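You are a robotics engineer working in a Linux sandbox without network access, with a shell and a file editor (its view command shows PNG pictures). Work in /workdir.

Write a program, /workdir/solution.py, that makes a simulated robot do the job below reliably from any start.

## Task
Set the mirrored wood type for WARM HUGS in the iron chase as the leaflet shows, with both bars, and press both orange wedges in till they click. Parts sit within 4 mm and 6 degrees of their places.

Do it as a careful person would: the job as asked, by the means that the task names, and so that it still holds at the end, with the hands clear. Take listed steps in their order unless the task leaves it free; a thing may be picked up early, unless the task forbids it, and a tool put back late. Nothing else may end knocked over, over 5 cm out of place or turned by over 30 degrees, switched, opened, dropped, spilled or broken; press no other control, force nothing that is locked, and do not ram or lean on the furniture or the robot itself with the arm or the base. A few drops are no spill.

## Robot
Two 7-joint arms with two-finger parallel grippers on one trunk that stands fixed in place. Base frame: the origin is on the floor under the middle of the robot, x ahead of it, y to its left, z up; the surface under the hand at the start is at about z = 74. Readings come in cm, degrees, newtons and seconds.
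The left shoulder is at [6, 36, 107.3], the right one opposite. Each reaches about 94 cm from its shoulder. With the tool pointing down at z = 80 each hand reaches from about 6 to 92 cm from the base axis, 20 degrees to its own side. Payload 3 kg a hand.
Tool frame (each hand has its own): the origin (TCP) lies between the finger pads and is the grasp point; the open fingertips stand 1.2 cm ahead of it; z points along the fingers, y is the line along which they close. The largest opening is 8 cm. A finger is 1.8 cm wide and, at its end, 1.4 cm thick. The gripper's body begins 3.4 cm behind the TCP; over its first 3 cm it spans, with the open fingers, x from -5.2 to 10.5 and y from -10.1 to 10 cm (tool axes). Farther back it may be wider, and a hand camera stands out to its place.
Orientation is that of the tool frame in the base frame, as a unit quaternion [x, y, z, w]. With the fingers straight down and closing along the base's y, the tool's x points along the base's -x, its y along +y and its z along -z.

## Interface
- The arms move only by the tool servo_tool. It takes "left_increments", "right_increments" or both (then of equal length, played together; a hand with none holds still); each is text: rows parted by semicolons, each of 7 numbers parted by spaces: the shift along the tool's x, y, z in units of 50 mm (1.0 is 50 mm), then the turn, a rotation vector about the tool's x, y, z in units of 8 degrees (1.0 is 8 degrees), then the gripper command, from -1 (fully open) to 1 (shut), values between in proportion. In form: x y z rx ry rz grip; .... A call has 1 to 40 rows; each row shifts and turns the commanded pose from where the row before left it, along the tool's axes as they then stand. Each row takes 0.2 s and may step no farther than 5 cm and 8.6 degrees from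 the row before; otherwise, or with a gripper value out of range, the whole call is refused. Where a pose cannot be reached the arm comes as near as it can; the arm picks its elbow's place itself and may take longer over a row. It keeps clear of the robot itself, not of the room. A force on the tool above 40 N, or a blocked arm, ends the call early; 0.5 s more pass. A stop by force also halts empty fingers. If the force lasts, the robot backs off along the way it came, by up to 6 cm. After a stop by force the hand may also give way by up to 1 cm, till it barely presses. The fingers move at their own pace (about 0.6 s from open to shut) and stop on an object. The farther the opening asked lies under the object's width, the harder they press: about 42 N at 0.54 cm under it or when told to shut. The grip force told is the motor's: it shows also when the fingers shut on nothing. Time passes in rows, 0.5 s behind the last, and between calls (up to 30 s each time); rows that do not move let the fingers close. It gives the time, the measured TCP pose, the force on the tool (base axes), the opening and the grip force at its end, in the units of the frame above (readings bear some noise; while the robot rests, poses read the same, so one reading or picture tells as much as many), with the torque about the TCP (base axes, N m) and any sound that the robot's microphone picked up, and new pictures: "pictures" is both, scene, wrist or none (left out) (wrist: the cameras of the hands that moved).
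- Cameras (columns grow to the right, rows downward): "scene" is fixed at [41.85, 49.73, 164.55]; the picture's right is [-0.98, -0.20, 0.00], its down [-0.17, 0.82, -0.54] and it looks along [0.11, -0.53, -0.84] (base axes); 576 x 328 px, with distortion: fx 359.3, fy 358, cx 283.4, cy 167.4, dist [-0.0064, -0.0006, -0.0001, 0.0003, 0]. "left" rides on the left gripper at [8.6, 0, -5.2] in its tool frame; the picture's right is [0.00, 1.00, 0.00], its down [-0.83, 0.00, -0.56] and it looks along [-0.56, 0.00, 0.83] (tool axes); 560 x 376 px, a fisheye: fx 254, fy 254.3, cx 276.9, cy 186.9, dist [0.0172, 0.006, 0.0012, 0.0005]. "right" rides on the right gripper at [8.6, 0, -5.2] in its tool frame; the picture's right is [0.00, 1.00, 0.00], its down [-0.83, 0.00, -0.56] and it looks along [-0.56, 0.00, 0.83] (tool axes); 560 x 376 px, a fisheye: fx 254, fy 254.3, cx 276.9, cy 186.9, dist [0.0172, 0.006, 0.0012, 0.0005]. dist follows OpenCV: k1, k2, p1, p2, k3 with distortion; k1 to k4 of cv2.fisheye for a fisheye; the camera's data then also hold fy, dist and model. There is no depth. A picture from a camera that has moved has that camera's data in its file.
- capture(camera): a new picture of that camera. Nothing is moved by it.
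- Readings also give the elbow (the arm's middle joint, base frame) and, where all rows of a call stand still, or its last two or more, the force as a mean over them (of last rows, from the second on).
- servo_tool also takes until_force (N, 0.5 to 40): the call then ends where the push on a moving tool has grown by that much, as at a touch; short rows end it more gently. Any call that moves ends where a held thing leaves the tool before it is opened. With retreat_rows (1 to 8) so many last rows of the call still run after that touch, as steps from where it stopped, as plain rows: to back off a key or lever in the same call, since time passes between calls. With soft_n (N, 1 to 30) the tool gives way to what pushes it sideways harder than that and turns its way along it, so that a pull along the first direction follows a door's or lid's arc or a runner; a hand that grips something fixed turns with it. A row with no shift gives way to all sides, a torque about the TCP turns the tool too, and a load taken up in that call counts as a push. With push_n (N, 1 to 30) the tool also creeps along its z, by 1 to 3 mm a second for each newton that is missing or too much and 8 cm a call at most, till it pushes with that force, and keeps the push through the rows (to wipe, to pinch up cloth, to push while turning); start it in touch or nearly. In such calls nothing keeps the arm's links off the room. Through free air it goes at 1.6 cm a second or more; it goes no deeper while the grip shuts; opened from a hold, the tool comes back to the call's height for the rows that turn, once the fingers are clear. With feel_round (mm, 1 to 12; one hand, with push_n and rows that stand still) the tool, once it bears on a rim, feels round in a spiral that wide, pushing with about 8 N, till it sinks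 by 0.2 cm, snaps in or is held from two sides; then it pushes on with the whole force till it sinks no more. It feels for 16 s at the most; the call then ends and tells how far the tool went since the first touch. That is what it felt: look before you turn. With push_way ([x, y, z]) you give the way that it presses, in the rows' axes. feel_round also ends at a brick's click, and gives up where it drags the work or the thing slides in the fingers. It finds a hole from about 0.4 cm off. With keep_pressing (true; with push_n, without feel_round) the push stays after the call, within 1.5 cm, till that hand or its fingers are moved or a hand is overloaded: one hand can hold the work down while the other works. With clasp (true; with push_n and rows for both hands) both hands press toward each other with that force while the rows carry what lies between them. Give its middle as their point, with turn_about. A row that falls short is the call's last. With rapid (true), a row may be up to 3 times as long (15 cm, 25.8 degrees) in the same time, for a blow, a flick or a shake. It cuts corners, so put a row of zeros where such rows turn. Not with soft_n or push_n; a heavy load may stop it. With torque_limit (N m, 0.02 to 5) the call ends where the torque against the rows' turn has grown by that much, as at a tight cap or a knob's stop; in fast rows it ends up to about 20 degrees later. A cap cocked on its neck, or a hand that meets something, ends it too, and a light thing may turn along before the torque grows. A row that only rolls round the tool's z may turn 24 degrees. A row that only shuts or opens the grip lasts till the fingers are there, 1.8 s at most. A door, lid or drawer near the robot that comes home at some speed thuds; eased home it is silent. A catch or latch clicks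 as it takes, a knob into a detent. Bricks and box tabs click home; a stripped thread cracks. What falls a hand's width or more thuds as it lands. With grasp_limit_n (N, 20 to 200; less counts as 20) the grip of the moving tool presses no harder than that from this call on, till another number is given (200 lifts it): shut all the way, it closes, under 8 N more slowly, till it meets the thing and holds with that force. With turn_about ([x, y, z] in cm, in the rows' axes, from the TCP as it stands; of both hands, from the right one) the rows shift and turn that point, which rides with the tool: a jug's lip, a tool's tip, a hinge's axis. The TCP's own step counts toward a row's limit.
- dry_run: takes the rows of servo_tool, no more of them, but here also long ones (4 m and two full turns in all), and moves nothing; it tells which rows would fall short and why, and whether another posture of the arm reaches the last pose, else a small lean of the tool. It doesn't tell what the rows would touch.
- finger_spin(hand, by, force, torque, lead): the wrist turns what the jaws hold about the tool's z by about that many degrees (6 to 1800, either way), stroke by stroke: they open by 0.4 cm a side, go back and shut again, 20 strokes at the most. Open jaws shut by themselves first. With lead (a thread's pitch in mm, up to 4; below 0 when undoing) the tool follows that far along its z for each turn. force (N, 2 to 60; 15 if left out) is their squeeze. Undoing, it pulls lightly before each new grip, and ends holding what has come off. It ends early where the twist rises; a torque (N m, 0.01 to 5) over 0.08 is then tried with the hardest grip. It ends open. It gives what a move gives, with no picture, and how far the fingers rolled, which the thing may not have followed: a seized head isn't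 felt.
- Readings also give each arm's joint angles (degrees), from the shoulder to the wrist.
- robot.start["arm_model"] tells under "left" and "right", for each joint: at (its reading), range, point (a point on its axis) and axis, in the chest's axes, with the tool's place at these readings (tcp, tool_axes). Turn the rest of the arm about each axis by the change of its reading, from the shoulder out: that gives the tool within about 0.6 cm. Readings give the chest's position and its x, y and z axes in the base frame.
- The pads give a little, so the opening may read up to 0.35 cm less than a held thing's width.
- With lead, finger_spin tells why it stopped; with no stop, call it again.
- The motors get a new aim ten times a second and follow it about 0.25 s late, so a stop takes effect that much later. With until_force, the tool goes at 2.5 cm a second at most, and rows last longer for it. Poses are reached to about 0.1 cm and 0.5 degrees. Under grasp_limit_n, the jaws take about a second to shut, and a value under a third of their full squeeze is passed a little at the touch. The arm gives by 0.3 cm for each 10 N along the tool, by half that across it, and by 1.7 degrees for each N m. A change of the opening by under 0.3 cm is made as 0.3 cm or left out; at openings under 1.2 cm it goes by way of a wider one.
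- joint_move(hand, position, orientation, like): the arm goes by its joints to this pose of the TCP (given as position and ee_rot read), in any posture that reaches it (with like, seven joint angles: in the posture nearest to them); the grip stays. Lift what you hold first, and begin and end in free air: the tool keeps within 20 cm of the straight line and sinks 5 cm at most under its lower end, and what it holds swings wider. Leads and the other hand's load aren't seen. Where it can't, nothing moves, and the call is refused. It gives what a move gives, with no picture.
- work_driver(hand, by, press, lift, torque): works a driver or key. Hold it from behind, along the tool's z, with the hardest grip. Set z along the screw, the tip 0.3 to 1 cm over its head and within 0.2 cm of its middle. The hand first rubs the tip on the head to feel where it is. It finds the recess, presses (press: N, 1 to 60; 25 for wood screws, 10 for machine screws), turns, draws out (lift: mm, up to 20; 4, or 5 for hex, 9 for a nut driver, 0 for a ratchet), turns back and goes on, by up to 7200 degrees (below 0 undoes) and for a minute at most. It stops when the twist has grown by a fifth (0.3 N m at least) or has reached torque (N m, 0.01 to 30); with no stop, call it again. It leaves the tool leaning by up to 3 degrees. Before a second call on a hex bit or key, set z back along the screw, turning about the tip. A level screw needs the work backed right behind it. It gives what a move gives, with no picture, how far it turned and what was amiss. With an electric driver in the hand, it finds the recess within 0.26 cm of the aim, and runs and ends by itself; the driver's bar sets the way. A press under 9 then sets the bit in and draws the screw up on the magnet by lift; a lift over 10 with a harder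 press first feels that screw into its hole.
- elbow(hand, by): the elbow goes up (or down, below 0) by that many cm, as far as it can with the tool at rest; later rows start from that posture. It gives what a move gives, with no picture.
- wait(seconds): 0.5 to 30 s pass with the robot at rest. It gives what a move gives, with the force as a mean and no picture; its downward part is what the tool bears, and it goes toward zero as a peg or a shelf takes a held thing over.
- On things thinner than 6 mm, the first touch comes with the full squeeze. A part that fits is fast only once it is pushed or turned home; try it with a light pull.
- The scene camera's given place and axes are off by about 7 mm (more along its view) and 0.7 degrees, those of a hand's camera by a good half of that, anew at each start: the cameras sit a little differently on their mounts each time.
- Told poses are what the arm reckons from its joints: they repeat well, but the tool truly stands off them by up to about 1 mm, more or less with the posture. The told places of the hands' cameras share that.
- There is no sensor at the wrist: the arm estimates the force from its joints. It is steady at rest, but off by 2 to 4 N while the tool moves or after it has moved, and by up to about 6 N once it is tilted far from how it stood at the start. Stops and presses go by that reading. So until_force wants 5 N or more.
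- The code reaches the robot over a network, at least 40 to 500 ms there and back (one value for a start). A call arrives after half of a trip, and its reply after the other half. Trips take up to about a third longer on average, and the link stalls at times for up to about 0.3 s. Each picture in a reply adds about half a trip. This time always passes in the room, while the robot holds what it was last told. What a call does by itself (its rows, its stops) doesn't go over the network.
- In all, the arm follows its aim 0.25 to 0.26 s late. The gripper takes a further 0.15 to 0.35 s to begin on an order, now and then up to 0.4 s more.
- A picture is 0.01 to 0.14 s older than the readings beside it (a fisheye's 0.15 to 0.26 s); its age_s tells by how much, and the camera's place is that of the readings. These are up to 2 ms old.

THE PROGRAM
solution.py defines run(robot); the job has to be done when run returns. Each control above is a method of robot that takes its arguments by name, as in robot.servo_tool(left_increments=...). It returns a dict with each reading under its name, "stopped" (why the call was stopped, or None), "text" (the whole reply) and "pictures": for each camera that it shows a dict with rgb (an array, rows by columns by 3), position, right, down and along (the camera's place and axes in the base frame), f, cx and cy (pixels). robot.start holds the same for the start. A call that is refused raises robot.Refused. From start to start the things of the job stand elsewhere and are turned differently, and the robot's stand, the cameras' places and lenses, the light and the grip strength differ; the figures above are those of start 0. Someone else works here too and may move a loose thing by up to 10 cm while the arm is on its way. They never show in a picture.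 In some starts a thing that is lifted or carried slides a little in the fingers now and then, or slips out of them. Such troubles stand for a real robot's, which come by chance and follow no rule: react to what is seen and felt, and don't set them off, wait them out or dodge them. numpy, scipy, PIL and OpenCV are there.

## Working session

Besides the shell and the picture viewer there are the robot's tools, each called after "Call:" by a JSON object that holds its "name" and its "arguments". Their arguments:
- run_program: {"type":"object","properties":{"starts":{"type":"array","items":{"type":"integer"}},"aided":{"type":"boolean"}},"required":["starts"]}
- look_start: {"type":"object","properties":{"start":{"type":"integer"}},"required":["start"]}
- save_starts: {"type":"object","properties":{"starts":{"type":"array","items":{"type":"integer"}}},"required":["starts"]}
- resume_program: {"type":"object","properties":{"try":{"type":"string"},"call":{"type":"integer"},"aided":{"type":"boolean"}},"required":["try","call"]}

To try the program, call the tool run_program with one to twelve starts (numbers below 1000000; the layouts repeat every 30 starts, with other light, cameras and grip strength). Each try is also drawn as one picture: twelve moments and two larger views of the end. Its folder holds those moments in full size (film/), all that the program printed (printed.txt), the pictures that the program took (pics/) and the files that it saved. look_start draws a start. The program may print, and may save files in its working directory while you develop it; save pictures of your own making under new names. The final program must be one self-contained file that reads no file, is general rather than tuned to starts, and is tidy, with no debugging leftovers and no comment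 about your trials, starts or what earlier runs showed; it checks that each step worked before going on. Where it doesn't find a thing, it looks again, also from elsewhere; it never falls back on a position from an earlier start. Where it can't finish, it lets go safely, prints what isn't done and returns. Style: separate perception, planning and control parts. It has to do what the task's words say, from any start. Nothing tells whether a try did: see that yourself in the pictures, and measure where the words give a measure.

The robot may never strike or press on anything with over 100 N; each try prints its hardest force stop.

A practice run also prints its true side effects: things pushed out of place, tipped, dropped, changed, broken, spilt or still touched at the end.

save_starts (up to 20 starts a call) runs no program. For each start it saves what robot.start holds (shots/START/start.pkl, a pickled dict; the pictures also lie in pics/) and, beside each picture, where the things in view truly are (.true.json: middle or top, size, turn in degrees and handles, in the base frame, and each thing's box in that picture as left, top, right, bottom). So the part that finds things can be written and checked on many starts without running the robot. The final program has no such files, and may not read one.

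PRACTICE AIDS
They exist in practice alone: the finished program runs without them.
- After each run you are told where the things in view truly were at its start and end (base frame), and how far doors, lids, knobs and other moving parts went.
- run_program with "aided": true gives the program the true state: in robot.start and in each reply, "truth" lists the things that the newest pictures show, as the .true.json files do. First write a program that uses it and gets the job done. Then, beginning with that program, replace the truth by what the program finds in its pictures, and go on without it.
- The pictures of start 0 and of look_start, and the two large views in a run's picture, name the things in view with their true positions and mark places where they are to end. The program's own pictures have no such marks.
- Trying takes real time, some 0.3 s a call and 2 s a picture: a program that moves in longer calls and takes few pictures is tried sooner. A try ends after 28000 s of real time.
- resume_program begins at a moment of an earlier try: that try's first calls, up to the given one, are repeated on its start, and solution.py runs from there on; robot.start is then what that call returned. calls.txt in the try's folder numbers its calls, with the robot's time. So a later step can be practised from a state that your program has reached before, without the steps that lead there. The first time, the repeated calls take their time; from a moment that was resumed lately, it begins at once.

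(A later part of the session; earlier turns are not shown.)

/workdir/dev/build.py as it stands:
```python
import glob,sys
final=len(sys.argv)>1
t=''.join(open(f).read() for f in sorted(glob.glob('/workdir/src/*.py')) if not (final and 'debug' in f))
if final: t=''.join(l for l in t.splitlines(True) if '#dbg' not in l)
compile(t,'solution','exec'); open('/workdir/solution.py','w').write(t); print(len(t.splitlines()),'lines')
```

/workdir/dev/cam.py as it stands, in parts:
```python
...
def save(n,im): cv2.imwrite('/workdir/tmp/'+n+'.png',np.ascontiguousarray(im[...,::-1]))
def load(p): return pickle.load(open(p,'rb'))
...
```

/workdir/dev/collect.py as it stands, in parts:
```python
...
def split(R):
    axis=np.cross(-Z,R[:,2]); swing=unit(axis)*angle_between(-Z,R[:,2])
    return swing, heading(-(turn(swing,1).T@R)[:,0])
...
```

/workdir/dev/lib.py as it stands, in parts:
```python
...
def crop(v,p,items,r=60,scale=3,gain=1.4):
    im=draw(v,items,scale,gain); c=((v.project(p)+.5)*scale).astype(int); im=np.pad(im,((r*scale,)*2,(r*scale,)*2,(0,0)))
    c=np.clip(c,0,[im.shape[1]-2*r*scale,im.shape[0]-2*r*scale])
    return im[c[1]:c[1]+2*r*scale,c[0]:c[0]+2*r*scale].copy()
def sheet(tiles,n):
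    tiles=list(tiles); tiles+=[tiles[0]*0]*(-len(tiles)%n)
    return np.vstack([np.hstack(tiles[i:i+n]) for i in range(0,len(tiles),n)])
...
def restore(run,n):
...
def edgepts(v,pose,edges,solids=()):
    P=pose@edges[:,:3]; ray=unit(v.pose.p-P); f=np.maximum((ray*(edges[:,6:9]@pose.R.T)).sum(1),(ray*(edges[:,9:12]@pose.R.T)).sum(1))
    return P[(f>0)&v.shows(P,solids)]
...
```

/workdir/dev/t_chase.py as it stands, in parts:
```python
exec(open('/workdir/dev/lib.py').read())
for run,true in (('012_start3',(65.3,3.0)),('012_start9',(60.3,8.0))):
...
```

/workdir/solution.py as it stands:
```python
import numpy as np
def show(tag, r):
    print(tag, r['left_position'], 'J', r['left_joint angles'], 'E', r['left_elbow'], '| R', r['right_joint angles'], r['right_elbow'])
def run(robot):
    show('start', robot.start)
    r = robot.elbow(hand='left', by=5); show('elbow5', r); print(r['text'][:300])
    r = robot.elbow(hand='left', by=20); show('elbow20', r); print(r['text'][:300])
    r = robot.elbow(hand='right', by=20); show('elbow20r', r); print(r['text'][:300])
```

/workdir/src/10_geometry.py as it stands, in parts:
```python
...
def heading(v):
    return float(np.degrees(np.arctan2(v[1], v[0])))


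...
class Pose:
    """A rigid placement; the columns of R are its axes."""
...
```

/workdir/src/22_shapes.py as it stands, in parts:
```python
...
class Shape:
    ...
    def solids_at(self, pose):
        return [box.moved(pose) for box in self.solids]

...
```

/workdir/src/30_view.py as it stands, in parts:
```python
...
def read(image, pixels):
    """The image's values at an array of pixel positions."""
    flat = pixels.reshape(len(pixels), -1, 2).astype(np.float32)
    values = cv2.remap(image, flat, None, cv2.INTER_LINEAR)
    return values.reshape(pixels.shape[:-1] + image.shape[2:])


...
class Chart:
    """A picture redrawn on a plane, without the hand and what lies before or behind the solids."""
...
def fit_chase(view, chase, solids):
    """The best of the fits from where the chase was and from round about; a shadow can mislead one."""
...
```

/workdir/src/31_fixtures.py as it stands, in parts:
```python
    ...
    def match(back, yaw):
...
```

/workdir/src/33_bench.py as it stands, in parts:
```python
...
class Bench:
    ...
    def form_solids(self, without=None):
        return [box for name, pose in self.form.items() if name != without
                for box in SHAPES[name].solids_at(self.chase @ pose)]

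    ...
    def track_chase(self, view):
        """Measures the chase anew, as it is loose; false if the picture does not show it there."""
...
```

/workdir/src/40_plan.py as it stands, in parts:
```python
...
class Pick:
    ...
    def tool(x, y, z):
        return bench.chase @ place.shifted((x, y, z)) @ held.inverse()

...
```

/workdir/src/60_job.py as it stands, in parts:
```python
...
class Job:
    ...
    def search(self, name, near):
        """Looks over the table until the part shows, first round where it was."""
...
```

```bash
cd /workdir && python dev/build.py && ls shots | head -3; python - <<'EOF'
import pickle,pprint
d=pickle.load(open('shots/0/start.pkl','rb'))
pprint.pprint(d['arm_model'],width=200)
print([k for k in d])
import glob
for f in sorted(glob.glob('shots/*/start.pkl'))[:30]:
    d=pickle.load(open(f,'rb')); print(f.split('/')[1],d['left_position'],d['left_joint angles'],d['right_joint angles'],d['chest position'])
EOF
```

```text
2015 lines
0
1
10
{'left': {'at': [25.72, -1.28, 9.18, 130.49, 0.34, 50.73, 34.73],
          'axis': [[0.0, 0.0, -1.0], [0.434, 0.9009, 0.0], [0.0201, -0.0097, -0.9998], [0.5721, 0.8202, 0.0036], [-0.6366, 0.4413, 0.6324], [0.569, 0.8224, -0.0011], [0.0001, 0.0013, 1.0]],
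          'point': [[6.0, 36.0, 0.0], [6.0, 36.0, 0.0], [5.37, 36.31, 31.59], [12.13, 31.59, 31.77], [40.84, 11.64, 13.88], [40.84, 11.64, 13.88], [48.08, 6.62, 3.18]],
          'range': [[-164.0, 164.0], [-99.0, 99.0], [-164.0, 164.0], [6.0, 174.0], [-164.0, 164.0], [-33.0, 179.0], [-209.0, 119.0]],
          'slides': [False, False, False, False, False, False, False],
          'tcp': [48.08, 6.6, -6.82],
          'tool_axes': [[-1.0, -0.0009, 0.0001], [-0.0009, 1.0, -0.0013], [-0.0001, -0.0013, -1.0]]},
 'right': {'at': [5.93, -22.16, 6.87, 144.5, 3.04, 57.51, 10.63],
           'axis': [[0.0, 0.0, 1.0], [-0.1034, 0.9946, 0.0], [-0.3751, -0.039, 0.9262], [-0.2128, 0.9761, -0.0451], [0.8293, 0.156, -0.5366], [-0.1851, 0.9827, -0.0003], [0.0008, -0.0001, -1.0]],
           'point': [[6.0, -36.0, 0.0], [6.0, -36.0, 0.0], [-5.85, -37.23, 29.27], [1.59, -35.47, 32.36], [37.7, -28.22, 18.7], [37.7, -28.22, 18.7], [46.35, -26.6, 8.01]],
           'range': [[-164.0, 164.0], [-99.0, 99.0], [-164.0, 164.0], [6.0, 174.0], [-164.0, 164.0], [-33.0, 179.0], [-209.0, 119.0]],
           'slides': [False, False, False, False, False, False, False],
           'tcp': [46.36, -26.6, -1.99],
           'tool_axes': [[-1.0, -0.0007, -0.0008], [-0.0007, 1.0, -0.0001], [0.0008, -0.0001, -1.0]]}}
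['stopped', 'text', 'clock', 'left_position', 'left_ee_rot', 'left_ft_force', 'left_ft_torque', 'left_gripper_width', 'left_grip_force', 'left_joint angles', 'left_elbow', 'right_position', 'right_ee_rot', 'right_ft_force', 'right_ft_torque', 'right_gripper_width', 'right_grip_force', 'right_joint angles', 'right_elbow', 'chest position', 'chest axes', 'pictures', 'arm_model']
0 [48.08, 6.59, 100.47] [25.7, -1.3, 9.2, 130.5, 0.3, 50.7, 34.7] [5.9, -22.2, 6.9, 144.5, 3.0, 57.5, 10.6] [0.01, 0.01, 107.28]
1 [55.88, 22.06, 107.57] [10.3, -5.2, 5.2, 124.0, 0.6, 61.2, 15.2] [9.5, -8.6, 5.3, 136.9, 1.0, 51.8, 14.1] [0.0, 0.0, 107.3]
10 [48.13, 20.21, 103.06] [13.2, -14.0, 7.1, 140.4, 2.1, 53.5, 18.9] [2.7, -7.0, 3.1, 134.7, 0.5, 52.3, 5.6] [-0.01, -0.0, 107.31]
11 [60.84, 28.31, 107.81] [3.9, 0.8, 4.1, 116.5, 0.0, 62.7, 8.1] [18.2, 9.2, 4.4, 110.8, -0.8, 59.9, 22.9] [0.01, -0.0, 107.28]
12 [51.84, 16.83, 99.83] [15.3, -3.3, 7.3, 134.0, 0.6, 49.3, 22.3] [3.3, -0.1, 1.1, 118.6, 0.0, 61.4, 4.4] [0.02, 0.02, 107.3]
13 [51.48, 17.1, 108.67] [17.3, -10.1, 5.1, 127.6, 1.0, 62.4, 21.8] [7.7, -4.4, 5.1, 131.5, 0.5, 52.9, 12.5] [0.01, -0.0, 107.3]
14 [50.65, 28.83, 101.3] [4.5, -12.1, 4.5, 141.3, 1.2, 50.8, 8.2] [19.3, 7.9, 4.6, 108.4, -0.8, 63.8, 24.2] [0.02, -0.0, 107.28]
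15 [49.35, 26.79, 104.68] [5.3, -16.4, 6.5, 140.1, 2.2, 56.2, 10.3] [7.3, 4.1, 4.7, 116.8, -0.4, 59.0, 12.2] [-0.0, 0.01, 107.3]
16 [52.94, 16.15, 100.88] [17.7, -2.1, 5.2, 130.9, 0.3, 51.3, 22.7] [5.7, -21.0, 4.5, 140.6, 1.9, 60.3, 9.1] [0.0, -0.0, 107.29]
17 [60.74, 19.75, 106.2] [11.4, 4.5, 5.2, 114.4, -0.5, 61.2, 16.9] [9.6, 4.6, 4.6, 126.1, -0.5, 49.3, 14.5] [0.01, -0.01, 107.3]
18 [55.35, 33.65, 107.12] [-0.9, -9.0, 3.5, 128.8, 0.6, 60.1, 2.3] [8.4, -4.7, 5.2, 127.0, 0.5, 57.6, 13.4] [-0.0, 0.0, 107.31]
19 [62.2, 24.5, 107.68] [7.4, 4.3, 4.3, 112.3, -0.4, 63.5, 11.9] [6.6, -15.4, 7.8, 133.5, 2.4, 61.7, 12.9] [-0.02, -0.0, 107.31]
2 [46.71, 28.54, 103.24] [4.4, -20.6, 5.8, 146.4, 2.5, 54.1, 8.4] [21.2, -5.9, 5.3, 132.0, 0.7, 53.8, 26.0] [-0.01, -0.0, 107.31]
20 [50.05, 30.33, 102.76] [2.9, -14.7, 4.4, 141.6, 1.4, 53.1, 6.3] [10.3, 11.4, 4.5, 112.0, -1.1, 56.6, 15.2] [-0.0, 0.01, 107.3]
21 [55.39, 27.49, 105.57] [4.7, -6.9, 5.1, 128.9, 0.7, 58.0, 9.3] [8.5, 4.6, 4.5, 124.2, -0.4, 51.2, 13.0] [-0.01, 0.0, 107.3]
22 [56.57, 33.34, 102.9] [0.7, -4.3, 2.3, 130.2, 0.2, 53.9, 3.0] [12.2, 7.2, 5.8, 114.9, -0.9, 57.9, 18.5] [-0.0, -0.01, 107.28]
23 [40.85, 34.35, 106.04] [2.4, -35.4, 0.3, 153.9, 0.2, 61.5, 2.6] [18.3, 2.1, 4.6, 123.2, -0.2, 54.7, 23.0] [0.01, -0.02, 107.31]
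24 [56.8, 23.12, 101.47] [8.5, -0.3, 5.7, 127.7, 0.0, 52.6, 14.2] [17.2, -11.3, 5.2, 130.6, 1.2, 60.6, 21.6] [0.01, -0.01, 107.3]
25 [56.48, 25.99, 102.33] [8.6, -2.5, 2.6, 129.0, 0.1, 53.4, 11.2] [13.6, -16.6, 8.3, 135.4, 2.7, 61.0, 20.3] [-0.02, -0.01, 107.3]
26 [64.82, 24.48, 108.11] [6.7, 8.5, 4.6, 106.1, -0.8, 65.4, 11.5] [4.6, -6.1, 4.8, 125.4, 0.6, 60.7, 9.0] [0.01, -0.0, 107.3]
27 [52.47, 26.11, 100.14] [6.8, -7.2, 5.2, 137.9, 0.9, 49.2, 11.4] [6.1, 10.2, 4.9, 109.5, -1.0, 60.2, 11.4] [0.02, 0.0, 107.28]
28 [51.18, 29.35, 100.46] [4.6, -10.6, 3.7, 141.1, 0.9, 49.4, 7.7] [18.4, -5.8, 5.2, 129.6, 0.6, 56.2, 23.1] [-0.01, -0.0, 107.31]
29 [65.94, 16.65, 101.06] [12.2, 17.2, 6.2, 104.8, -2.2, 58.0, 19.3] [7.2, -22.5, 7.0, 141.5, 3.1, 60.8, 12.2] [0.02, -0.01, 107.29]
3 [49.81, 17.88, 106.82] [15.8, -12.4, 6.3, 132.8, 1.6, 59.5, 21.2] [12.1, 9.7, 5.3, 113.9, -1.1, 56.5, 17.9] [-0.0, -0.01, 107.3]
4 [59.4, 21.01, 101.36] [10.6, 4.8, 5.1, 121.5, -0.4, 53.8, 16.1] [6.4, 8.7, 4.9, 106.5, -0.8, 64.8, 11.7] [0.03, -0.0, 107.3]
5 [56.69, 26.62, 98.92] [6.6, 0.4, 3.9, 131.0, 0.0, 48.5, 10.6] [5.2, -2.7, 1.3, 122.8, 0.1, 59.9, 6.5] [-0.0, -0.02, 107.29]
6 [52.21, 29.18, 104.44] [4.3, -12.0, 4.0, 136.2, 1.0, 55.7, 7.6] [19.8, -4.9, 5.0, 135.9, 0.6, 49.0, 24.4] [0.01, 0.01, 107.29]
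7 [48.1, 33.92, 105.05] [1.9, -20.5, 0.9, 143.6, 0.3, 56.9, 2.5] [17.1, 10.0, 4.4, 111.3, -0.9, 58.6, 21.9] [0.01, -0.03, 107.28]
8 [56.4, 28.36, 107.89] [5.5, -6.7, 3.1, 125.1, 0.4, 61.7, 8.5] [9.4, -2.5, 4.7, 131.0, 0.3, 51.6, 13.9] [0.01, 0.01, 107.29]
9 [42.99, 29.13, 102.43] [5.2, -27.1, 5.4, 153.3, 3.0, 53.8, 8.2] [8.6, 15.3, 4.7, 111.1, -1.6, 53.7, 14.1] [0.01, -0.01, 107.3]
```

```bash
cd /workdir && awk '$1>455 && $1<494' runs/014_start29/log.txt | cut -c1-170; for r in 014_start{0,11,16,2,22,25,29,5}; do grep ' SET ' runs/$r/log.txt | awk -v r=$r '{print r, $0}' | cut -c1-110 | awk '{ if (!seen[$4]++) print }' | awk '{printf "%s ", $4; s=""; for(i=5;i<=9;i++) s=s" "$i; printf "%s |", s} END {print ""}' | sed 's/  */ /g' | cut -c1-520; done
```

```text
 455.9    . r [ 40. -42. 100.] [ 0.1   0.01 -0.03] 0.7 F [-0.3  1.3  1.4] w 7.99    
 457.4    . l [46.75 31.75 93.02] [0.   0.14 0.01] 0.5 F [ 0.1 -0.8 -0.2] w 7.99    
 458.1    . l [46.75 31.84 93.03] [ 0.02 -0.03  0.  ] 0.5 F [-0.1 -0.1 -0.9] w 7.99    
 458.1 view 62 left
 459.3    . l [46.75 35.25 96.52] [ 0.   -0.07  0.  ] 0.5 F [ 0.1  0.1 -2.9] w 7.99    
 460.1    . l [46.75 35.22 96.52] [-0.01  0.04  0.07] 0.5 F [-0.9 -0.2 -2.8] w 7.99    
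 460.1 view 63 left
 463.4    . l [68.75 11.75 95.02] [0.09 0.21 0.13] 0.4 F [-0.3 -0.3 -3.1] w 7.99    
 465.0    . l [68.83 11.93 95.13] [ 0.   -0.08 -0.13] 0.4 F [-0.2 -0.9 -2.1] w 7.99    
 465.0 view 64 left
 468.5    . l [ 40.  42. 100.] [-0.05 -0.22 -0.1 ] 0.5 F [-0.9  0.  -2.6] w 7.99    
 471.8    . r [64.04  0.53 82.78] [-0.2   0.11  0.02] 0.4 F [-0.3 -0.3  1.7] w 7.99    
 472.6    . r [63.85  0.63 82.8 ] [-0.01  0.04  0.05] 0.4 F [-0.5 -0.8  1.8] w 7.99    
 472.6 view 65 right
 472.6 SIGHT S none
 477.0    . r [ 40. -42. 100.] [ 0.26 -0.05  0.1 ] 0.7 F [ 0.7 -0.4  2.4] w 7.99    
 480.4    . l [68.75 11.75 95.02] [0.14 0.19 0.08] 0.5 F [-0.1 -0.7 -2.3] w 7.99    
 481.9    . l [68.88 11.92 95.09] [-0.08 -0.09 -0.09] 0.5 F [ 0.1 -0.6 -0.5] w 7.99    
 481.9 view 66 left
 485.6    . l [ 40.  42. 100.] [-0.25 -0.12  0.03] 0.7 F [ 0.1 -0.2 -4.3] w 7.99    
 489.6    . r [63.92  0.42 82.84] [-0.16  0.01  0.06] 0.3 F [-1.1  0.8  1.4] w 7.99    
 491.2    . r [63.77  0.43 82.9 ] [-0.01  0.    0.  ] 0.3 F [-1.1  0.8  1.8] w 7.99    
 491.2 view 67 right
 491.2 SIGHT S 0.68 16.01 [64.32  0.31 76.31] -89.77 12.08 vs truth [ 0.02 -0.49  0.21] yaw 0.2 tilt 12/0 [0.68, 0.67]
 491.2 SETBACK S there is no way to take the S
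 493.4    . r [63.77  0.43 82.9 ] [-0.01 -0.01  0.  ] 0.3 F [-1.   0.8  1.6] w 7.99    
heart 0.98 [-0.1 -0. 0.01] [ |M 0.97 [-0.01 0.02 0. ] |R 0.96 [-0.04 0.07 0. ] |A 0.97 [0. 0.02 0.01] [-0.04 |W 0.96 [-0. -0.02 0.02] [-0.2 |reglet 0.77 [ 0.02 -0.06 0.01] |snowflake 0.93 [-0.08 -0.16 -0.01] [-0.13 |S 0.96 [-0. 0.02 -0. ] |G 0.89 [-0.02 -0.32 0. ] |U 0.95 [-0.08 0.02 -0. ] |H 0.81 [-0.04 0.02 0.01] [-0.11 |
heart 1.02 [-0.04 0.01 0.01] [ |M 0.91 [-0.04 0.01 0.02] [0.16 |R 0.91 [-0.04 -0.01 0. ] |A 1.01 [-0.03 -0.08 -0.01] [ |W 0.92 [-0.11 -0.08 -0.02] [ |reglet 0.89 [ 0.01 -0.03 0.01] |snowflake 0.94 [-0.12 0. 0.01] [ |S 0.95 [-0.14 0.02 0.01] [ |G 0.94 [-0.03 0.01 0.01] [0.11 |U 0.90 [-0.13 0.04 -0. ] |H 0.87 [-0.08 0.02 -0. ] |fir 0.89 [ 0.03 -0.06 0. |foot stick 0.83 [-0.02 -0.04 0. |
heart 1.02 [-0.03 -0.02 -0. ] |M 0.94 [-0.01 -0.02 0.06] [-1.59 |R 0.98 [-0.01 0.1 0. ] |A 1.00 [-0.01 -0.05 0. ] |W 0.99 [0.01 0.03 0.01] [-0.14 |reglet 0.68 [0.01 0.04 0.01] [-0.09 |snowflake 0.41 [-0.18 -0.25 0. ] |S 0.97 [-0.19 -0.11 0. ] |G 0.90 [-0.12 -0.34 0. ] |U 0.96 [-0.21 -0.04 -0. ] |H 0.87 [-0.07 -0.1 0. ] |fir 0.90 [-0.08 -0.14 0.01] [-0.1 |foot stick 0.77 [-0.06 -0.04 0.01] |
heart 1.02 [ 0.01 -0.06 0.01] |M 0.91 [-0.1 -0.04 0.01] [ |R 0.92 [-0.01 -0.02 0. ] |A 1.00 [-0.05 -0.09 -0.01] [ |W 0.99 [ 0.01 0.03 -0. |reglet 0.76 [0.02 0.02 0. ] |snowflake 0.94 [-0.09 -0.11 0.01] [0.1 |S 0.97 [-0.05 -0.02 0. ] |G 0.92 [-0.14 -0.14 -0. ] |U 0.95 [-0.12 -0.03 0. ] |H 0.83 [-0.02 0.02 0.01] [-0.14 |fir 0.91 [-0.15 -0.15 0.03] [-0.22 |foot stick 0.87 [ 0. 0.05 |left wedge 0.81 [0.04 0.07 0.03] |right wedge 0.80 [ 0.09 -0.11 |
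heart 1.03 [-0.04 -0. 0.01] [ |M 0.93 [-0.04 0.02 0.01] [0.09 |R 0.98 [-0.01 -0.04 0. ] |
heart 1.04 [-0.05 -0.02 0.01] [ |M 0.93 [-0.08 -0.02 0.02] [ |R 0.99 [-0. 0.08 -0. ] |A 1.01 [-0.07 -0.04 0. ] |W 0.99 [-0.01 0.02 0.01] [-0.13 |reglet 0.65 [-0.04 0.04 0.01] [-0.08 |snowflake 0.96 [-0.16 -0.02 0. ] |S 0.98 [-0.14 -0.14 -0. ] |G 0.94 [-0.09 -0.05 0. ] |U 0.95 [-0.02 0.13 -0. ] |H 0.89 [-0.05 -0.01 0.11] [-2.87 |fir 0.91 [-0.09 0.02 0.01] [-0.1 |foot stick 0.91 [-0.02 -0.07 -0. |left wedge 0.78 [0.05 0.12 0.08] |right wedge 0.84 [ 0.01 -0.03 |
heart 1.02 [-0.03 -0.06 0.01] [ |M 0.94 [-0.04 -0.01 0.01] [ |R 0.99 [0.01 0.04 0. ] |A 1.00 [-0.03 -0.02 0. ] |W 0.98 [-0.02 -0.02 0. ] |reglet 0.72 [-0.01 0.02 0.03] [0.31 |snowflake 0.93 [-0.04 -0.01 -0.01] [ |S 0.47 [-0.03 -0.32 -0. ] |
heart 1.00 [-0.09 0.02 0.01] [ |M 0.87 [-0.02 -0.05 0.01] [0.19 |R 0.99 [ 0.01 0.13 -0. |A 0.98 [-0.04 -0.05 -0. ] |W 1.00 [ 0.01 -0. 0. |reglet 0.70 [-0.01 0.05 0. ] |snowflake 0.92 [-0.1 0.02 0. ] |S 0.99 [-0.01 -0.02 0.01] [ |G 0.92 [-0.28 0.02 0. ] |U 0.96 [-0.05 -0.05 -0. ] |H 0.80 [-0.19 0.05 0. ] |fir 0.93 [-0.12 -0.07 0.01] [-0.05 |foot stick 0.84 [-0. -0. 0.] |left wedge 0.72 [0.03 0.09 0.01] |right wedge 0.83 [0.03 0.03 0.04] |
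```

```bash
cd /workdir && grep -n 'PICK S ' runs/014_start29/log.txt; awk '/PICK S /{f=1} f{print; n++} n>42{exit}' runs/014_start29/log.txt | cut -c1-150
```

```text
316: 388.0 PICK S right set [ 71.81 -21.77  77.27] ([-0.   -0.01  0.  ] -59.48) 0.97
 388.0 PICK S right set [ 71.81 -21.77  77.27] ([-0.   -0.01  0.  ] -59.48) 0.97
 389.9    . r [ 71.81 -21.77  79.47] [0.03 0.04 0.08] 0.3 F [-0.1  0.7  2.5] w 5.40    
 391.7    . r [ 71.81 -21.77  77.27] [-0.02  0.03 -0.03] 0.2 F [ 0.6 -0.2  2.2] w 5.40 8   
 393.6    . r [ 71.81 -21.77  77.27] [-0.03  0.03 -0.02] 0.2 F [ 0.2 -0.1  2.3] w 3.53    
 394.7    . r [ 71.81 -21.77  81.02] [-0.05 -0.02  0.01] 0.2 F [0.6 0.5 2. ] w 3.53    
 399.0    . r [64.11  1.19 81.02] [-0.1   0.04 -0.01] 0.3 F [-1.6  0.4  1.4] w 3.53    
 399.8    . r [64.03  1.22 81.01] [-0.03  0.03 -0.01] 0.2 F [-1.5 -0.1  1.6] w 3.53    
 399.8 view 53 right
 399.8 HOLD S 0.91 [ 0.04 -0.04 -0.08] [-0.14  0.98  0.12] vs truth [ 0.03 -0.04  0.1 ] yaw -0.1 tilt 1/0
 399.8 chase [-0.07  0.04 -0.03] 0.22 0.90
 400.8    . r [63.99  1.24 80.39] [-0.06 -0.05  0.02] 0.3 F [-0.5 -0.3  1.3] w 3.53    
 402.8    . r [63.99  1.24 78.76] [-0.01  0.01  0.06] 0.3 F [1.4 0.2 2. ] w 3.53 8   
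 404.8    . r [64.4   1.6  78.76] [-0.1  -0.08  0.02] 0.3 F [-0.9 -1.5  0.8] w 3.53    
 406.0    . r [64.3   1.52 78.78] [0.   0.   0.05] 0.3 F [0.8 0.3 0.9] w 3.53    
 407.2    . r [64.3   1.52 78.78] [0.   0.   0.05] 0.3 F [1.2 1.2 0.8] w 4.00    
 408.8    . r [64.3   1.52 82.83] [ 0.02 -0.03  0.02] 0.3 F [ 0.1  0.5 -0.1] w 4.00    
 410.0    . r [64.31  1.51 82.59] [ 0.   -0.04  0.06] 0.3 F [-0.6  1.   0.4] w 7.99    
 410.8    . r [64.31  1.5  82.6 ] [ 0.   -0.03  0.05] 0.3 F [-0.6  1.1  0.5] w 7.99    
 410.8 view 54 right
 410.8 chase [ 0.01  0.03 -0.02] 0.20 0.82
 410.8 SET S 0.47 [-0.03 -0.32 -0.  ] [-0.05 -0.15 -5.42] vs truth [ 0.01  0.43 -0.04] yaw -5.2 tilt 0/0
 414.4    . r [ 40. -42. 100.] [ 0.18 -0.12  0.01] 0.4 F [-0.4 -0.1  1.3] w 7.99    
 417.5    . l [64.33  1.55 83.83] [ 0.18  0.19 -0.15] 0.5 F [-0.5  0.3 -1.4] w 7.99    
 418.3    . l [64.5   1.73 83.69] [ 0.04 -0.01 -0.06] 0.4 F [-0.1 -0.5 -1.3] w 7.99    
 418.3 view 55 left
 418.3 SIGHT S 0.94 13.97 [64.32  0.74 76.06] -90.59 0.00 vs truth [ 0.02 -0.06 -0.04] yaw -0.6 tilt 0/0 [0.94, 0.89]
 418.3 SETBACK S there is no way to take the S
 420.2    . l [64.5   1.73 83.69] [ 0.05 -0.01 -0.04] 0.4 F [ 0.  -0.6 -1.2] w 7.99    
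 421.0    . l [64.5   1.73 83.69] [ 0.05 -0.01 -0.04] 0.4 F [ 0.  -0.7 -1.2] w 7.99    
 424.8    . l [ 40.  42. 100.] [-0.22 -0.22 -0.01] 0.3 F [ 0.3  0.3 -2.4] w 7.99    
 428.2    . r [64.32  0.74 82.56] [-0.21  0.19 -0.09] 0.5 F [-0.9 -1.3  2. ] w 7.99    
 429.0    . r [64.12  0.92 82.48] [-0.01  0.01 -0.01] 0.5 F [-1.1 -1.5  1.8] w 7.99    
 429.0 view 56 right
 429.0 SIGHT S 0.65 11.11 [43.44  4.62 76.38] -130.52 31.48 vs truth [-20.86   3.82   0.28] yaw -40.5 tilt 31/0 [0.62, 0.56, 0.65, 0.65, 0.63]
 433.2    . r [ 40. -42. 100.] [ 0.24 -0.15  0.09] 0.2 F [ 0.2 -0.8  2.1] w 7.99    
 437.6    . l [43.44  4.62 82.88] [ 0.15  0.14 -0.02] 0.3 F [ 0.7  1.1 -1.7] w 7.99    
 438.4    . l [43.57  4.75 82.86] [ 0.01  0.02 -0.01] 0.4 F [ 0.7  1.1 -1.8] w 7.99    
 438.4 view 57 left
 438.4 SIGHT S none
 443.2    . l [46.75  9.75 93.02] [0.08 0.01 0.04] 0.5 F [ 0.5  1.2 -2.9] w 7.99    
 444.0    . l [46.8   9.76 93.04] [0.02 0.   0.02] 0.4 F [ 0.4  1.5 -2.8] w 7.99    
 444.0 view 58 left
 445.2    . l [46.75 13.25 96.52] [-0.06 -0.04  0.05] 0.3 F [ 0.7 -0.3 -1.6] w 7.99    
```

```bash
cd /workdir && awk '/PICK left wedge/{f=1} f{print}' runs/014_start2/log.txt | grep -v ' view ' | awk '!/    \. / || / 8 /' | cut -c1-200 | head -90
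```

```text
 657.8 PICK left wedge left move [44.4  20.16 76.39] ([-0.9   0.06  0.  ] -88.21) 50.00
 662.5    . l [44.4  20.16 76.39] [-0.02 -0.01 -0.  ] 0.2 F [1. 0. 1.] w 5.40 8   
 666.2 HOLD left wedge 0.87 [ 0.01 -0.01 -0.02] [-0.14  0.99  0.05] vs truth [0.01 0.04 0.13] yaw -0.3 tilt 90/90
 683.4 SIGHT left wedge 0.87 15.58 [48.76 14.3  75.3 ] 90.19 90.00 vs truth [ 0.06 -0.    0.  ] yaw 0.2 tilt 90/90 [0.87, 0.68, 0.64, 0.64, 0.64]
 683.4 PICK left wedge left tip [49.68 14.3  76.23] ([-0.16 50.    0.  ] 0.19) 0.00
 688.6    . l [49.68 14.3  76.23] [-0.05  0.04 -0.02] 0.1 F [-0.3  2.5  1. ] w 4.39 8   
 692.3 HOLD left wedge 0.85 [-0.01  0.03  0.02] [-0.11  4.82  0.06] vs truth [-0.01 -0.02 -0.03] yaw 0.1 tilt 95/90
 705.2 SIGHT left wedge 0.88 15.65 [50.68 14.29 75.6 ] -89.81 0.01 vs truth [ 0.08 -0.01  0.  ] yaw 0.2 tilt 0/0 [0.88, 0.88, 0.68, 0.68, 0.6]
 705.2 PICK left wedge left set [50.68 14.29 77.15] ([ 0.   -0.01  0.  ] -179.81) 0.00
 713.4    . l [50.68 14.29 77.15] [ 0.05 -0.07  0.04] 0.1 F [0.1 0.  1.9] w 5.40 8   
 722.2 HOLD left wedge 0.60 [ 0.07  0.04 -0.19] [ 0.   -0.53 -0.05] vs truth [-0.12 -0.02  0.19] yaw 0.7 tilt 1/0
 722.2 chase [-0.01 -0.07  0.03] -0.49 0.70
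 725.6    . l [60.68 12.34 78.11] [ 0.02 -0.07  0.67] 0.2 F [ 2.7 -0.8  2. ] w 3.51 8 stopped in row 6 (left hand): the force on the tool changed by as much as was asked; the commanded pose now li  
 729.0 HOLD left wedge 0.61 [-0.03  0.03  0.04] [ 0.06  0.51 -0.07] vs truth [-0.08  0.03  0.14] yaw 0.7 tilt 0/0
 729.0 chase [-0.03  0.02  0.03] -0.49 0.74
 732.5    . l [60.61 12.46 78.13] [ 0.03 -0.    0.68] 0.3 F [ 0.3  0.2 -0.3] w 3.51 8 stopped in row 7 (left hand): the force on the tool changed by as much as was asked; the commanded pose now li  
 735.8 HOLD left wedge 0.62 [-0.02 -0.01  0.02] [ 0.06  0.3  -0.05] vs truth [-0.05 -0.03  0.1 ] yaw 0.8 tilt 0/0
 735.8 chase [-0.01  0.03  0.01] -0.40 0.77
 739.5    . l [60.57 12.22 78.16] [ 0.03 -0.03  0.62] 0.3 F [-0.3  1.3 -0.3] w 3.51 8 stopped in row 7 (left hand): the force on the tool changed by as much as was asked; the commanded pose now li  
 742.6 HOLD left wedge 0.63 [-0.01 -0.   -0.03] [ 0.07 -0.07 -0.06] vs truth [-0.1   0.02  0.14] yaw 0.8 tilt 0/0
 742.6 chase [ 0.01 -0.02  0.  ] -0.55 0.78
 746.2    . l [60.59 12.59 78.18] [ 0.01 -0.03  0.62] 0.3 F [1.7 1.3 0.3] w 3.51 8 stopped in row 7 (left hand): the force on the tool changed by as much as was asked; the commanded pose now li  
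 749.5 HOLD left wedge 0.62 [-0.01 -0.01 -0.  ] [ 0.02  0.02 -0.01] vs truth [-0.03  0.02  0.15] yaw 0.8 tilt 0/0
 749.5 chase [0.01 0.01 0.01] -0.52 0.74
 753.4    . l [60.58 12.11 78.19] [0.03 0.05 0.59] 0.2 F [0.4 0.6 1.4] w 3.51 8 stopped in row 7 (left hand): the force on the tool changed by as much as was asked; the commanded pose now li  
 754.7 SETBACK left wedge the left wedge does not go in
 755.6 HOLD left wedge 0.60 [-0.01  0.01  0.02] [ 0.08  0.18 -0.08] vs truth [-0.07  0.01  0.13] yaw 0.6 tilt 0/1
 770.3 SIGHT left wedge none
 779.1 SIGHT left wedge 0.82 15.87 [54.84 10.54 75.6 ] 89.74 0.00 vs truth [ 0.04 -0.06  0.  ] yaw -0.3 tilt 0/0 [0.82, 0.82, 0.65, 0.65, 0.65]
 779.1 PICK left wedge left set [54.84 10.54 77.15] ([ 0. -0.  0.] -0.26) 0.00
 783.6    . l [54.84 10.54 77.15] [-0.02 -0.02  0.03] 0.2 F [ 3.1  0.  -0.9] w 5.40 8   
 789.3 HOLD left wedge 0.61 [ 0.11  0.01 -0.12] [-0.13 -0.28  0.13] vs truth [-0.08  0.    0.15] yaw -0.3 tilt 0/0
 789.3 chase [-0.04 -0.01 -0.01] -0.47 0.80
 793.0    . l [60.66 12.33 78.16] [0.01 0.   0.  ] 0.3 F [1.3 0.5 0. ] w 3.53 8   
 798.3 chase [ 0.06 -0.03 -0.01] -0.54 0.74
 798.3 SET left wedge 0.81 [0.04 0.07 0.03] [ 0.38 -2.44  0.55] vs truth [ 0.18  0.01 -0.01] yaw 0.0 tilt 2/0
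 804.4 SIGHT right wedge 0.87 15.88 [50.45  7.31 75.31] 130.61 90.01 vs truth [-0.05  0.01  0.01] yaw -0.4 tilt 90/90 [0.87, 0.73, 0.72, 0.65, 0.65]
 804.4 PICK right wedge left move [50.45  7.31 76.31] ([-0.    0.01  0.  ] -139.39) 50.00
 808.2    . l [50.45  7.31 76.31] [-0.04  0.   -0.03] 0.4 F [2.3 1.2 0.8] w 5.40 8   
 812.1 HOLD right wedge 0.79 [ 0.1  -0.01 -0.09] [-0.13  0.01  0.09] vs truth [-0.01 -0.03  0.16] yaw 0.5 tilt 90/90
 827.8 SIGHT right wedge 0.93 15.64 [48.79  8.33 75.31] 89.75 90.00 vs truth [-0.01  0.03  0.01] yaw -0.2 tilt 90/90 [0.93, 0.68, 0.68, 0.68, 0.65]
 827.8 PICK right wedge left tip [49.7   8.33 76.23] ([ 0.21 50.   -0.  ] -0.25) 0.00
 833.0    . l [49.7   8.33 76.23] [0.07 0.01 0.  ] 0.4 F [1.9 1.6 1.6] w 5.40 8   
 836.7 HOLD right wedge 0.83 [ 0.06  0.   -0.07] [ 0.11  4.01 -0.1 ] vs truth [0.08 0.05 0.06] yaw -0.1 tilt 94/90
 849.4 SIGHT right wedge 0.88 15.53 [52.77  8.17 75.6 ] -90.18 0.01 vs truth [-0.03 -0.03  0.  ] yaw -0.2 tilt 0/0 [0.88, 0.88, 0.67, 0.67, 0.61]
 849.4 PICK right wedge left set [52.77  8.17 77.15] ([-0.   -0.01  0.  ] 179.82) 0.00
 857.4    . l [52.77  8.17 77.15] [0.01 0.06 0.04] 0.3 F [1.8 2.2 0.9] w 5.40 8   
 866.8 HOLD right wedge 0.66 [-0.18 -0.04  0.41] [ -0.13 -24.84   0.14] vs truth [ 0.16 -0.01 -0.41] yaw 0.2 tilt 25/0
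 866.8 SETBACK right wedge the right wedge sits badly in the fingers
 867.9 HOLD right wedge 0.67 [-0.04 -0.01  0.06] [-0.1  -0.46  0.08] vs truth [ 0.2  -0.01 -0.47] yaw 0.1 tilt 25/0
 882.9 SIGHT right wedge 0.84 16.74 [56.13  6.34 75.31] 87.01 90.00 vs truth [ 0.03 -0.06  0.01] yaw 0.0 tilt 90/90 [0.84, 0.69, 0.62, 0.59, 0.55]
 882.9 PICK right wedge left move [56.13  6.34 76.31] ([-0.  0.  0.] -2.99) 50.00
 890.2    . l [56.13  6.34 76.31] [-0.01  0.1   0.05] 0.3 F [1.5 0.4 0.5] w 5.40 8   
 894.7 HOLD right wedge 0.56 [-0.1   0.    0.35] [ 0.01 23.43 -0.02] vs truth [ 0.12 -0.17 -0.31] yaw 0.1 tilt 113/90
 906.4 SIGHT right wedge 0.93 15.40 [49.03  8.4  75.31] 91.38 90.00 vs truth [ 0.03 -0.    0.01] yaw 0.4 tilt 90/90 [0.93, 0.7, 0.66, 0.66, 0.65]
 906.4 PICK right wedge left tip [49.95  8.42 76.23] ([-1.21 49.98  0.  ] 1.38) 0.00
 911.6    . l [49.95  8.42 76.23] [-0.01  0.04 -0.02] 0.3 F [0.9 1.6 1.7] w 5.40 8   
 915.9 HOLD right wedge 0.82 [ 0.08  0.03 -0.  ] [ 0.12  3.13 -0.1 ] vs truth [-0.02  0.03  0.05] yaw -0.5 tilt 93/90
 929.4 SIGHT right wedge 0.88 15.45 [52.79  8.19 75.6 ] -89.90 0.01 vs truth [-0.01 -0.01  0.  ] yaw 0.1 tilt 0/0 [0.88, 0.88, 0.7, 0.7, 0.62]
 929.4 PICK right wedge left set [52.79  8.19 77.15] ([-0.   -0.01  0.  ] -179.90) 0.00
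 937.5    . l [52.79  8.19 77.15] [-0.03  0.07 -0.  ] 0.3 F [1.7 0.  0.2] w 5.40 8   
 947.1 HOLD right wedge 0.65 [-0.15 -0.03  0.39] [  0.13 -24.93  -0.17] vs truth [ 0.15 -0.01 -0.35] yaw 0.1 tilt 25/0
 947.1 SETBACK right wedge the right wedge sits badly in the fingers
 948.2 HOLD right wedge 0.65 [-0.03 -0.01  0.05] [-0.03 -0.01  0.02] vs truth [ 0.19 -0.03 -0.39] yaw 0.1 tilt 25/0
 963.3 SIGHT right wedge 0.81 16.75 [56.11  6.33 75.3 ] 91.59 90.00 vs truth [ 0.01 -0.07  0.  ] yaw 0.6 tilt 90/90 [0.81, 0.68, 0.61, 0.6, 0.52]
 963.3 PICK right wedge left move [56.11  6.33 76.3 ] ([-0.01  0.    0.  ] 1.59) 50.00
 970.8    . l [56.11  6.33 76.3 ] [ 0.04  0.02 -0.  ] 0.3 F [2.  0.  0.4] w 5.40 8   
 975.1 HOLD right wedge 0.59 [-0.03  0.04 -0.08] [ 0.05 -0.64  0.02] vs truth [ 0.03 -0.01  0.07] yaw 0.6 tilt 89/90
 986.0 SIGHT right wedge 0.92 15.52 [48.85  8.2  75.31] 89.63 90.00 vs truth [-0.05  0.    0.01] yaw -0.4 tilt 90/90 [0.92, 0.69, 0.66, 0.66, 0.65]
 986.0 PICK right wedge left tip [49.77  8.2  76.23] ([ 0.33 50.   -0.  ] -0.37) 0.00
 991.2    . l [49.77  8.2  76.23] [ 0.04 -0.03  0.01] 0.2 F [1.6 2.1 0.2] w 5.40 8   
 995.5 HOLD right wedge 0.86 [-0.02  0.02 -0.07] [-0.07  3.34  0.05] vs truth [-0.01 -0.01  0.03] yaw -0.4 tilt 93/90
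1008.9 SIGHT right wedge 0.90 15.47 [52.78  8.22 75.61] 89.36 0.01 vs truth [0.08 0.02 0.01] yaw -0.6 tilt 0/0 [0.9, 0.9, 0.68, 0.68, 0.62]
1008.9 PICK right wedge left set [52.78  8.22 77.16] ([-0.   -0.01  0.  ] -0.64) 0.00
1012.7    . l [52.78  8.22 77.16] [-0.02  0.03 -0.03] 0.5 F [2.8 0.2 0.9] w 5.40 8   
1018.0 HOLD right wedge 0.64 [ 0.06  0.05 -0.11] [ 0.02 -0.15 -0.05] vs truth [-0.03 -0.    0.09] yaw -0.6 tilt 0/0
1018.0 chase [ 0.    0.08 -0.02] -0.38 0.73
1021.3    . l [60.64  3.99 78.16] [ 0.    0.04 -0.01] 0.3 F [-0.7  1.1 -0.1] w 3.53 8   
1026.6 chase [ 0.01 -0.03 -0.  ] -0.67 0.76
1026.6 SET right wedge 0.80 [ 0.09 -0.11  0.03] [ 0.48 -4.19  0.15] vs truth [ 0.15 -0.02 -0.05] yaw 0.5 tilt 4/0
1029.3 chase [-0.05 -0.03 -0.02] -0.48 0.83
1029.3 SET heart 0.98 [0.03 0.01 0.  ] [-0.05 -0.12 -0.17] vs truth [ 0.04 -0.   -0.06] yaw 0.4 tilt 0/0
1029.3 SET M 0.93 [ 0.03 -0.01  0.01] [-0.05 -0.12 -0.21] vs truth [ 0.02 -0.03 -0.05] yaw 0.3 tilt 0/0
1029.3 SET R 0.91 [ 0.03 -0.02  0.01] [-0.06 -0.12 -0.33] vs truth [-0.   -0.03 -0.06] yaw 0.2 tilt 0/0
1029.3 SET A 0.93 [ 0.02 -0.04  0.01] [-0.06 -0.12  0.3 ] vs truth [-0.04 -0.06 -0.06] yaw 0.8 tilt 0/0
1029.3 SET W 0.96 [ 0.01 -0.08  0.01] [-0.07 -0.12 -0.27] vs truth [ 0.02 -0.09 -0.05] yaw 0.3 tilt 0/0
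1029.3 SET snowflake 0.90 [ 0.    0.04 -0.01] [-0.06 -0.12 -0.3 ] vs truth [ 0.01  0.07 -0.06] yaw 0.2 tilt 0/0
1029.3 SET S 0.93 [ 0.03  0.01 -0.01] [-0.06 -0.12  0.42] vs truth [ 0.02 -0.02 -0.06] yaw 0.9 tilt 0/0
1029.3 SET G 0.90 [ 0.01 -0.   -0.01] [-0.06 -0.12 -0.74] vs truth [-0.02 -0.03 -0.06] yaw -0.2 tilt 0/0
1029.3 SET U 0.89 [-0.   -0.01 -0.  ] [-0.05 -0.12 -0.33] vs truth [-0.05 -0.03 -0.06] yaw 0.2 tilt 0/0
```

```bash
cd /workdir && grep -E '^ *(722.2|729.0|735.8|789.3|798.3|866.8|1018.0|1026.6) view' runs/014_start2/log.txt; cat > /tmp/a.py <<'EOF'
exec(open('/workdir/dev/lib.py').read())
import re
run='014_start2'
ns=[int(l.split()[2]) for l in open(f'/workdir/runs/{run}/log.txt') if re.match(r' *(722.2|729.0|789.3|798.3|866.8|1018.0) view',l)]
tiles=[]
for n in ns:
    v,B=restore(run,n)
    print(n,v.tool.p,B.chase.p,heading(B.chase.R[:,0]),[(t['name'][:8],t['centre'],t['yaw'],t.get('tilt')) for t in v.truth if any(k in t['name'] for k in('wedge','chase','blue'))])
    it=[(edgepts(v,v.tool@v.held,WEDGE.edges),(0,255,0))] if B.in_hand else []
    tiles.append(crop(v,v.tool@vec(0,0,2.5) if B.in_hand else B.chase@PLACES['left wedge'].p,it,r=75,scale=3))
save('a',sheet(tiles,3))
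EOF
python /tmp/a.py
```

```text
 722.2 view 78 left
 729.0 view 79 left
 735.8 view 80 left
 789.3 view 87 left
 798.3 view 88 left
 866.8 view 94 left
1018.0 view 108 left
1026.6 view 109 left
78 [60.61 12.39 81.  ] [65.51  8.16 74.97] -0.3362330015570734 [('blue foo', [62.1, 8.2, 75.8], 89.0, 0), ('orange q', [60.7, 12.4, 79.4], -91.0, 0), ('orange q', [50.5, 7.3, 75.3], 131.0, 90)]
79 [60.71 12.41 80.99] [65.5   8.09 75.01] -0.4862115906164054 [('blue foo', [62.1, 8.2, 75.8], 89.0, 0), ('orange q', [60.8, 12.4, 79.4], -91.0, 0), ('orange q', [50.5, 7.3, 75.3], 131.0, 90)]
87 [60.59 12.37 81.02] [65.49  8.13 75.06] -0.5242033255802847 [('blue foo', [62.1, 8.2, 75.8], 89.0, 0), ('orange q', [60.6, 12.4, 79.4], -90.0, 0), ('orange q', [50.5, 7.3, 75.3], 131.0, 90)]
88 [60.7  12.28 82.53] [65.44  8.12 75.05] -0.4709218977610064 [('blue foo', [62.1, 8.2, 75.8], 89.0, 0), ('orange q', [60.6, 12.4, 76.1], -90.0, 0), ('orange q', [50.5, 7.3, 75.3], 131.0, 90)]
94 [60.58  3.86 81.  ] [65.5   8.09 75.04] -0.5406372245643114 [('blue foo', [62.1, 8.2, 75.8], 89.0, 0), ('orange q', [60.6, 12.4, 76.1], -90.0, 0), ('orange q', [60.6, 3.9, 79.4], -91.0, 0)]
108 [60.53  4.   81.  ] [65.5   8.09 75.04] -0.5406372245643114 [('blue foo', [62.1, 8.2, 75.8], 89.0, 0), ('orange q', [60.6, 12.4, 76.1], -90.0, 0), ('orange q', [60.5, 4.0, 79.5], 90.0, 0)]
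```

View /workdir/tmp/a.png

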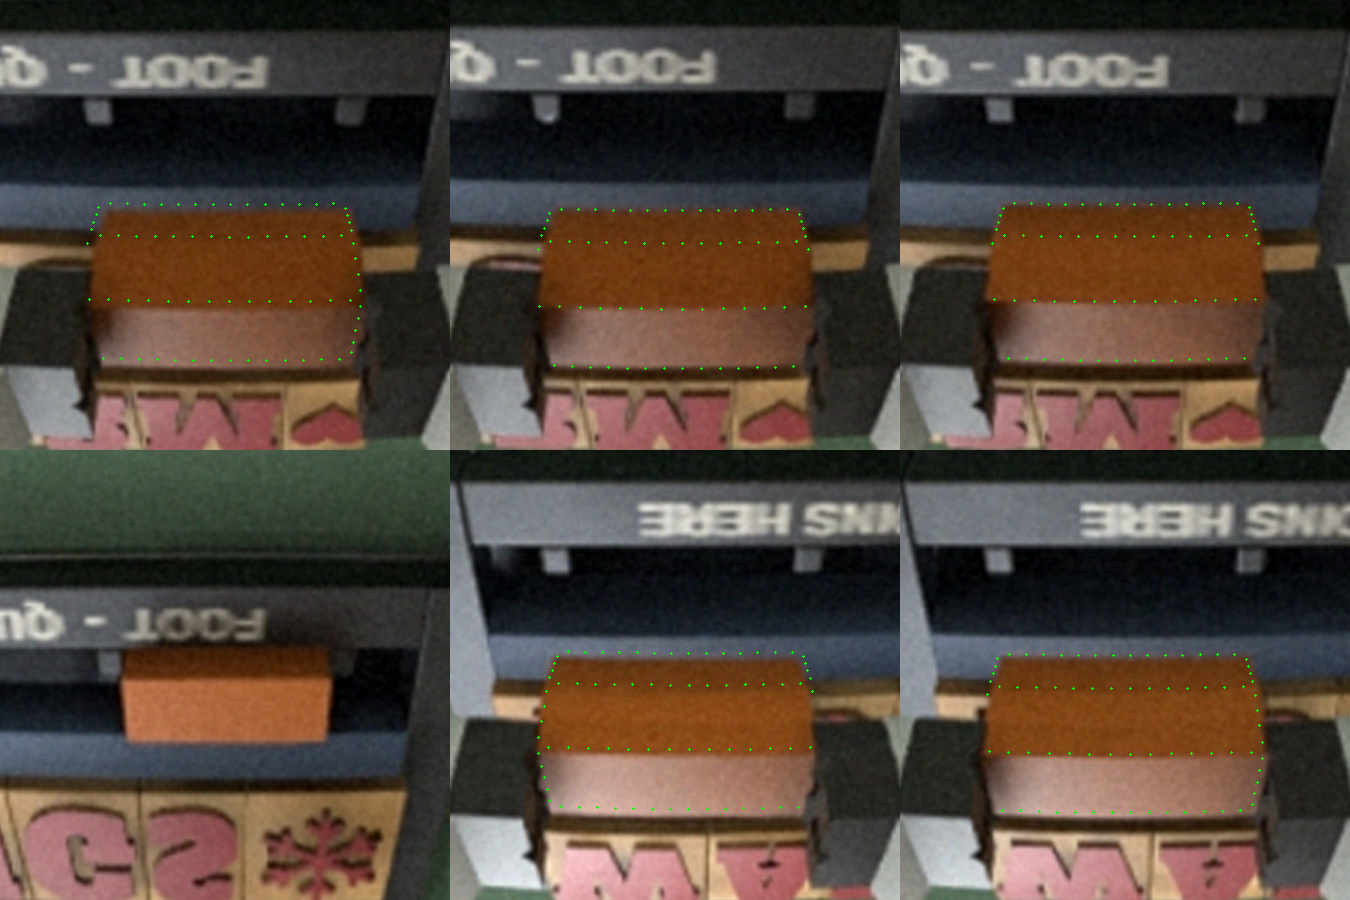

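```bash
cd /workdir && cat > /tmp/a.py <<'EOF'
exec(open('/workdir/dev/lib.py').read())
import re
tiles=[]
for run in ['014_start2','014_start25','014_start5','013_start3','013_start9','013_start4']:
    L=open(f'/workdir/runs/{run}/log.txt').read().split('\n')
    got=set()
    for i,l in enumerate(L):
        m=re.search(r'HOLD (left|right) wedge',l)
        if m and ' chase ' in L[i+1] and m.group(1) not in got:
            got.add(m.group(1))
            n=int(L[i-1].split()[2]); v,B=restore(run,n); v.load=SHAPES[B.in_hand].solids_at(v.tool@v.held)
            B.track_chase(v) if False else None
            ch,s=fit_chase(v,B.chase,B.form_solids()+v.load)
            sg=1 if m.group(1)=='left' else -1
            c=Chart(v,ch@Pose((-5.3,4.2*sg,RAIL)),(0.8,3),40)
            g=read(v.rgb.mean(-1),c.pixels)
            prof=g[27:40].mean(0); y=np.arange(len(prof))/40-3+4.2*sg
            d=np.gradient(cv2.GaussianBlur(prof[None],(0,0),1)[0])
            out=[]
            for r in (2.05*sg,6.35*sg):
                w=np.abs(y-r)<0.5; out+= [y[w][d[w].argmax()],y[w][d[w].argmin()]]
            px=g[:,np.abs(y-2.05*sg)<0.12].mean(1); dx=np.gradient(px); x=np.arange(len(px))/40-0.8-5.3
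            print(run,n,m.group(1),'%.2f'%s,np.sort(out),'tip %.2f'%x[30:][dx[30:].argmin()],'chaseT',[(t['centre'],t['yaw']) for t in v.truth if 'chase' in t['name']],ch.p)
            tiles.append(cv2.resize(np.clip(read(v.rgb,c.pixels)*1.6,0,255).astype(np.uint8),None,fx=2,fy=2))
save('a',sheet(tiles,2))
EOF
python /tmp/a.py
```

```text
014_start2 78 left 0.70 [1.85 2.3  6.12 6.62] tip -5.00 chaseT [] [65.5   8.09 75.01]
014_start2 108 right 0.73 [-6.6  -6.18 -2.33 -1.88] tip -5.00 chaseT [] [65.5   8.17 75.02]
014_start25 87 left 0.89 [1.88 2.33 6.15 6.65] tip -5.00 chaseT [] [60.5   3.03 75.01]
014_start25 103 right 0.56 [-6.65 -6.2  -2.45 -2.  ] tip -5.05 chaseT [] [60.18  3.09 74.99]
014_start5 85 left 0.78 [1.85 2.3  6.12 6.62] tip -5.05 chaseT [] [65.5  -1.89 75.02]
014_start5 91 right 0.74 [-6.62 -6.2  -2.35 -1.88] tip -4.97 chaseT [] [65.45 -1.88 75.05]
013_start3 84 left 0.84 [1.85 2.3  6.12 6.62] tip -4.97 chaseT [] [65.4   2.92 75.  ]
013_start3 91 right 0.73 [-6.6  -6.18 -2.3  -1.85] tip -5.03 chaseT [] [65.41  3.08 74.99]
013_start9 74 left 0.75 [1.78 2.23 6.08 6.6 ] tip -5.03 chaseT [] [60.5   8.03 75.  ]
013_start9 81 right 0.84 [-6.62 -6.18 -2.35 -1.85] tip -5.03 chaseT [] [60.38  7.97 75.03]
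013_start4 81 left 0.77 [1.8  2.25 6.08 6.6 ] tip -5.03 chaseT [] [60.41  3.09 75.04]
013_start4 91 right 0.72 [-6.62 -6.15 -2.33 -1.83] tip -4.97 chaseT [] [60.42  3.03 75.08]
```

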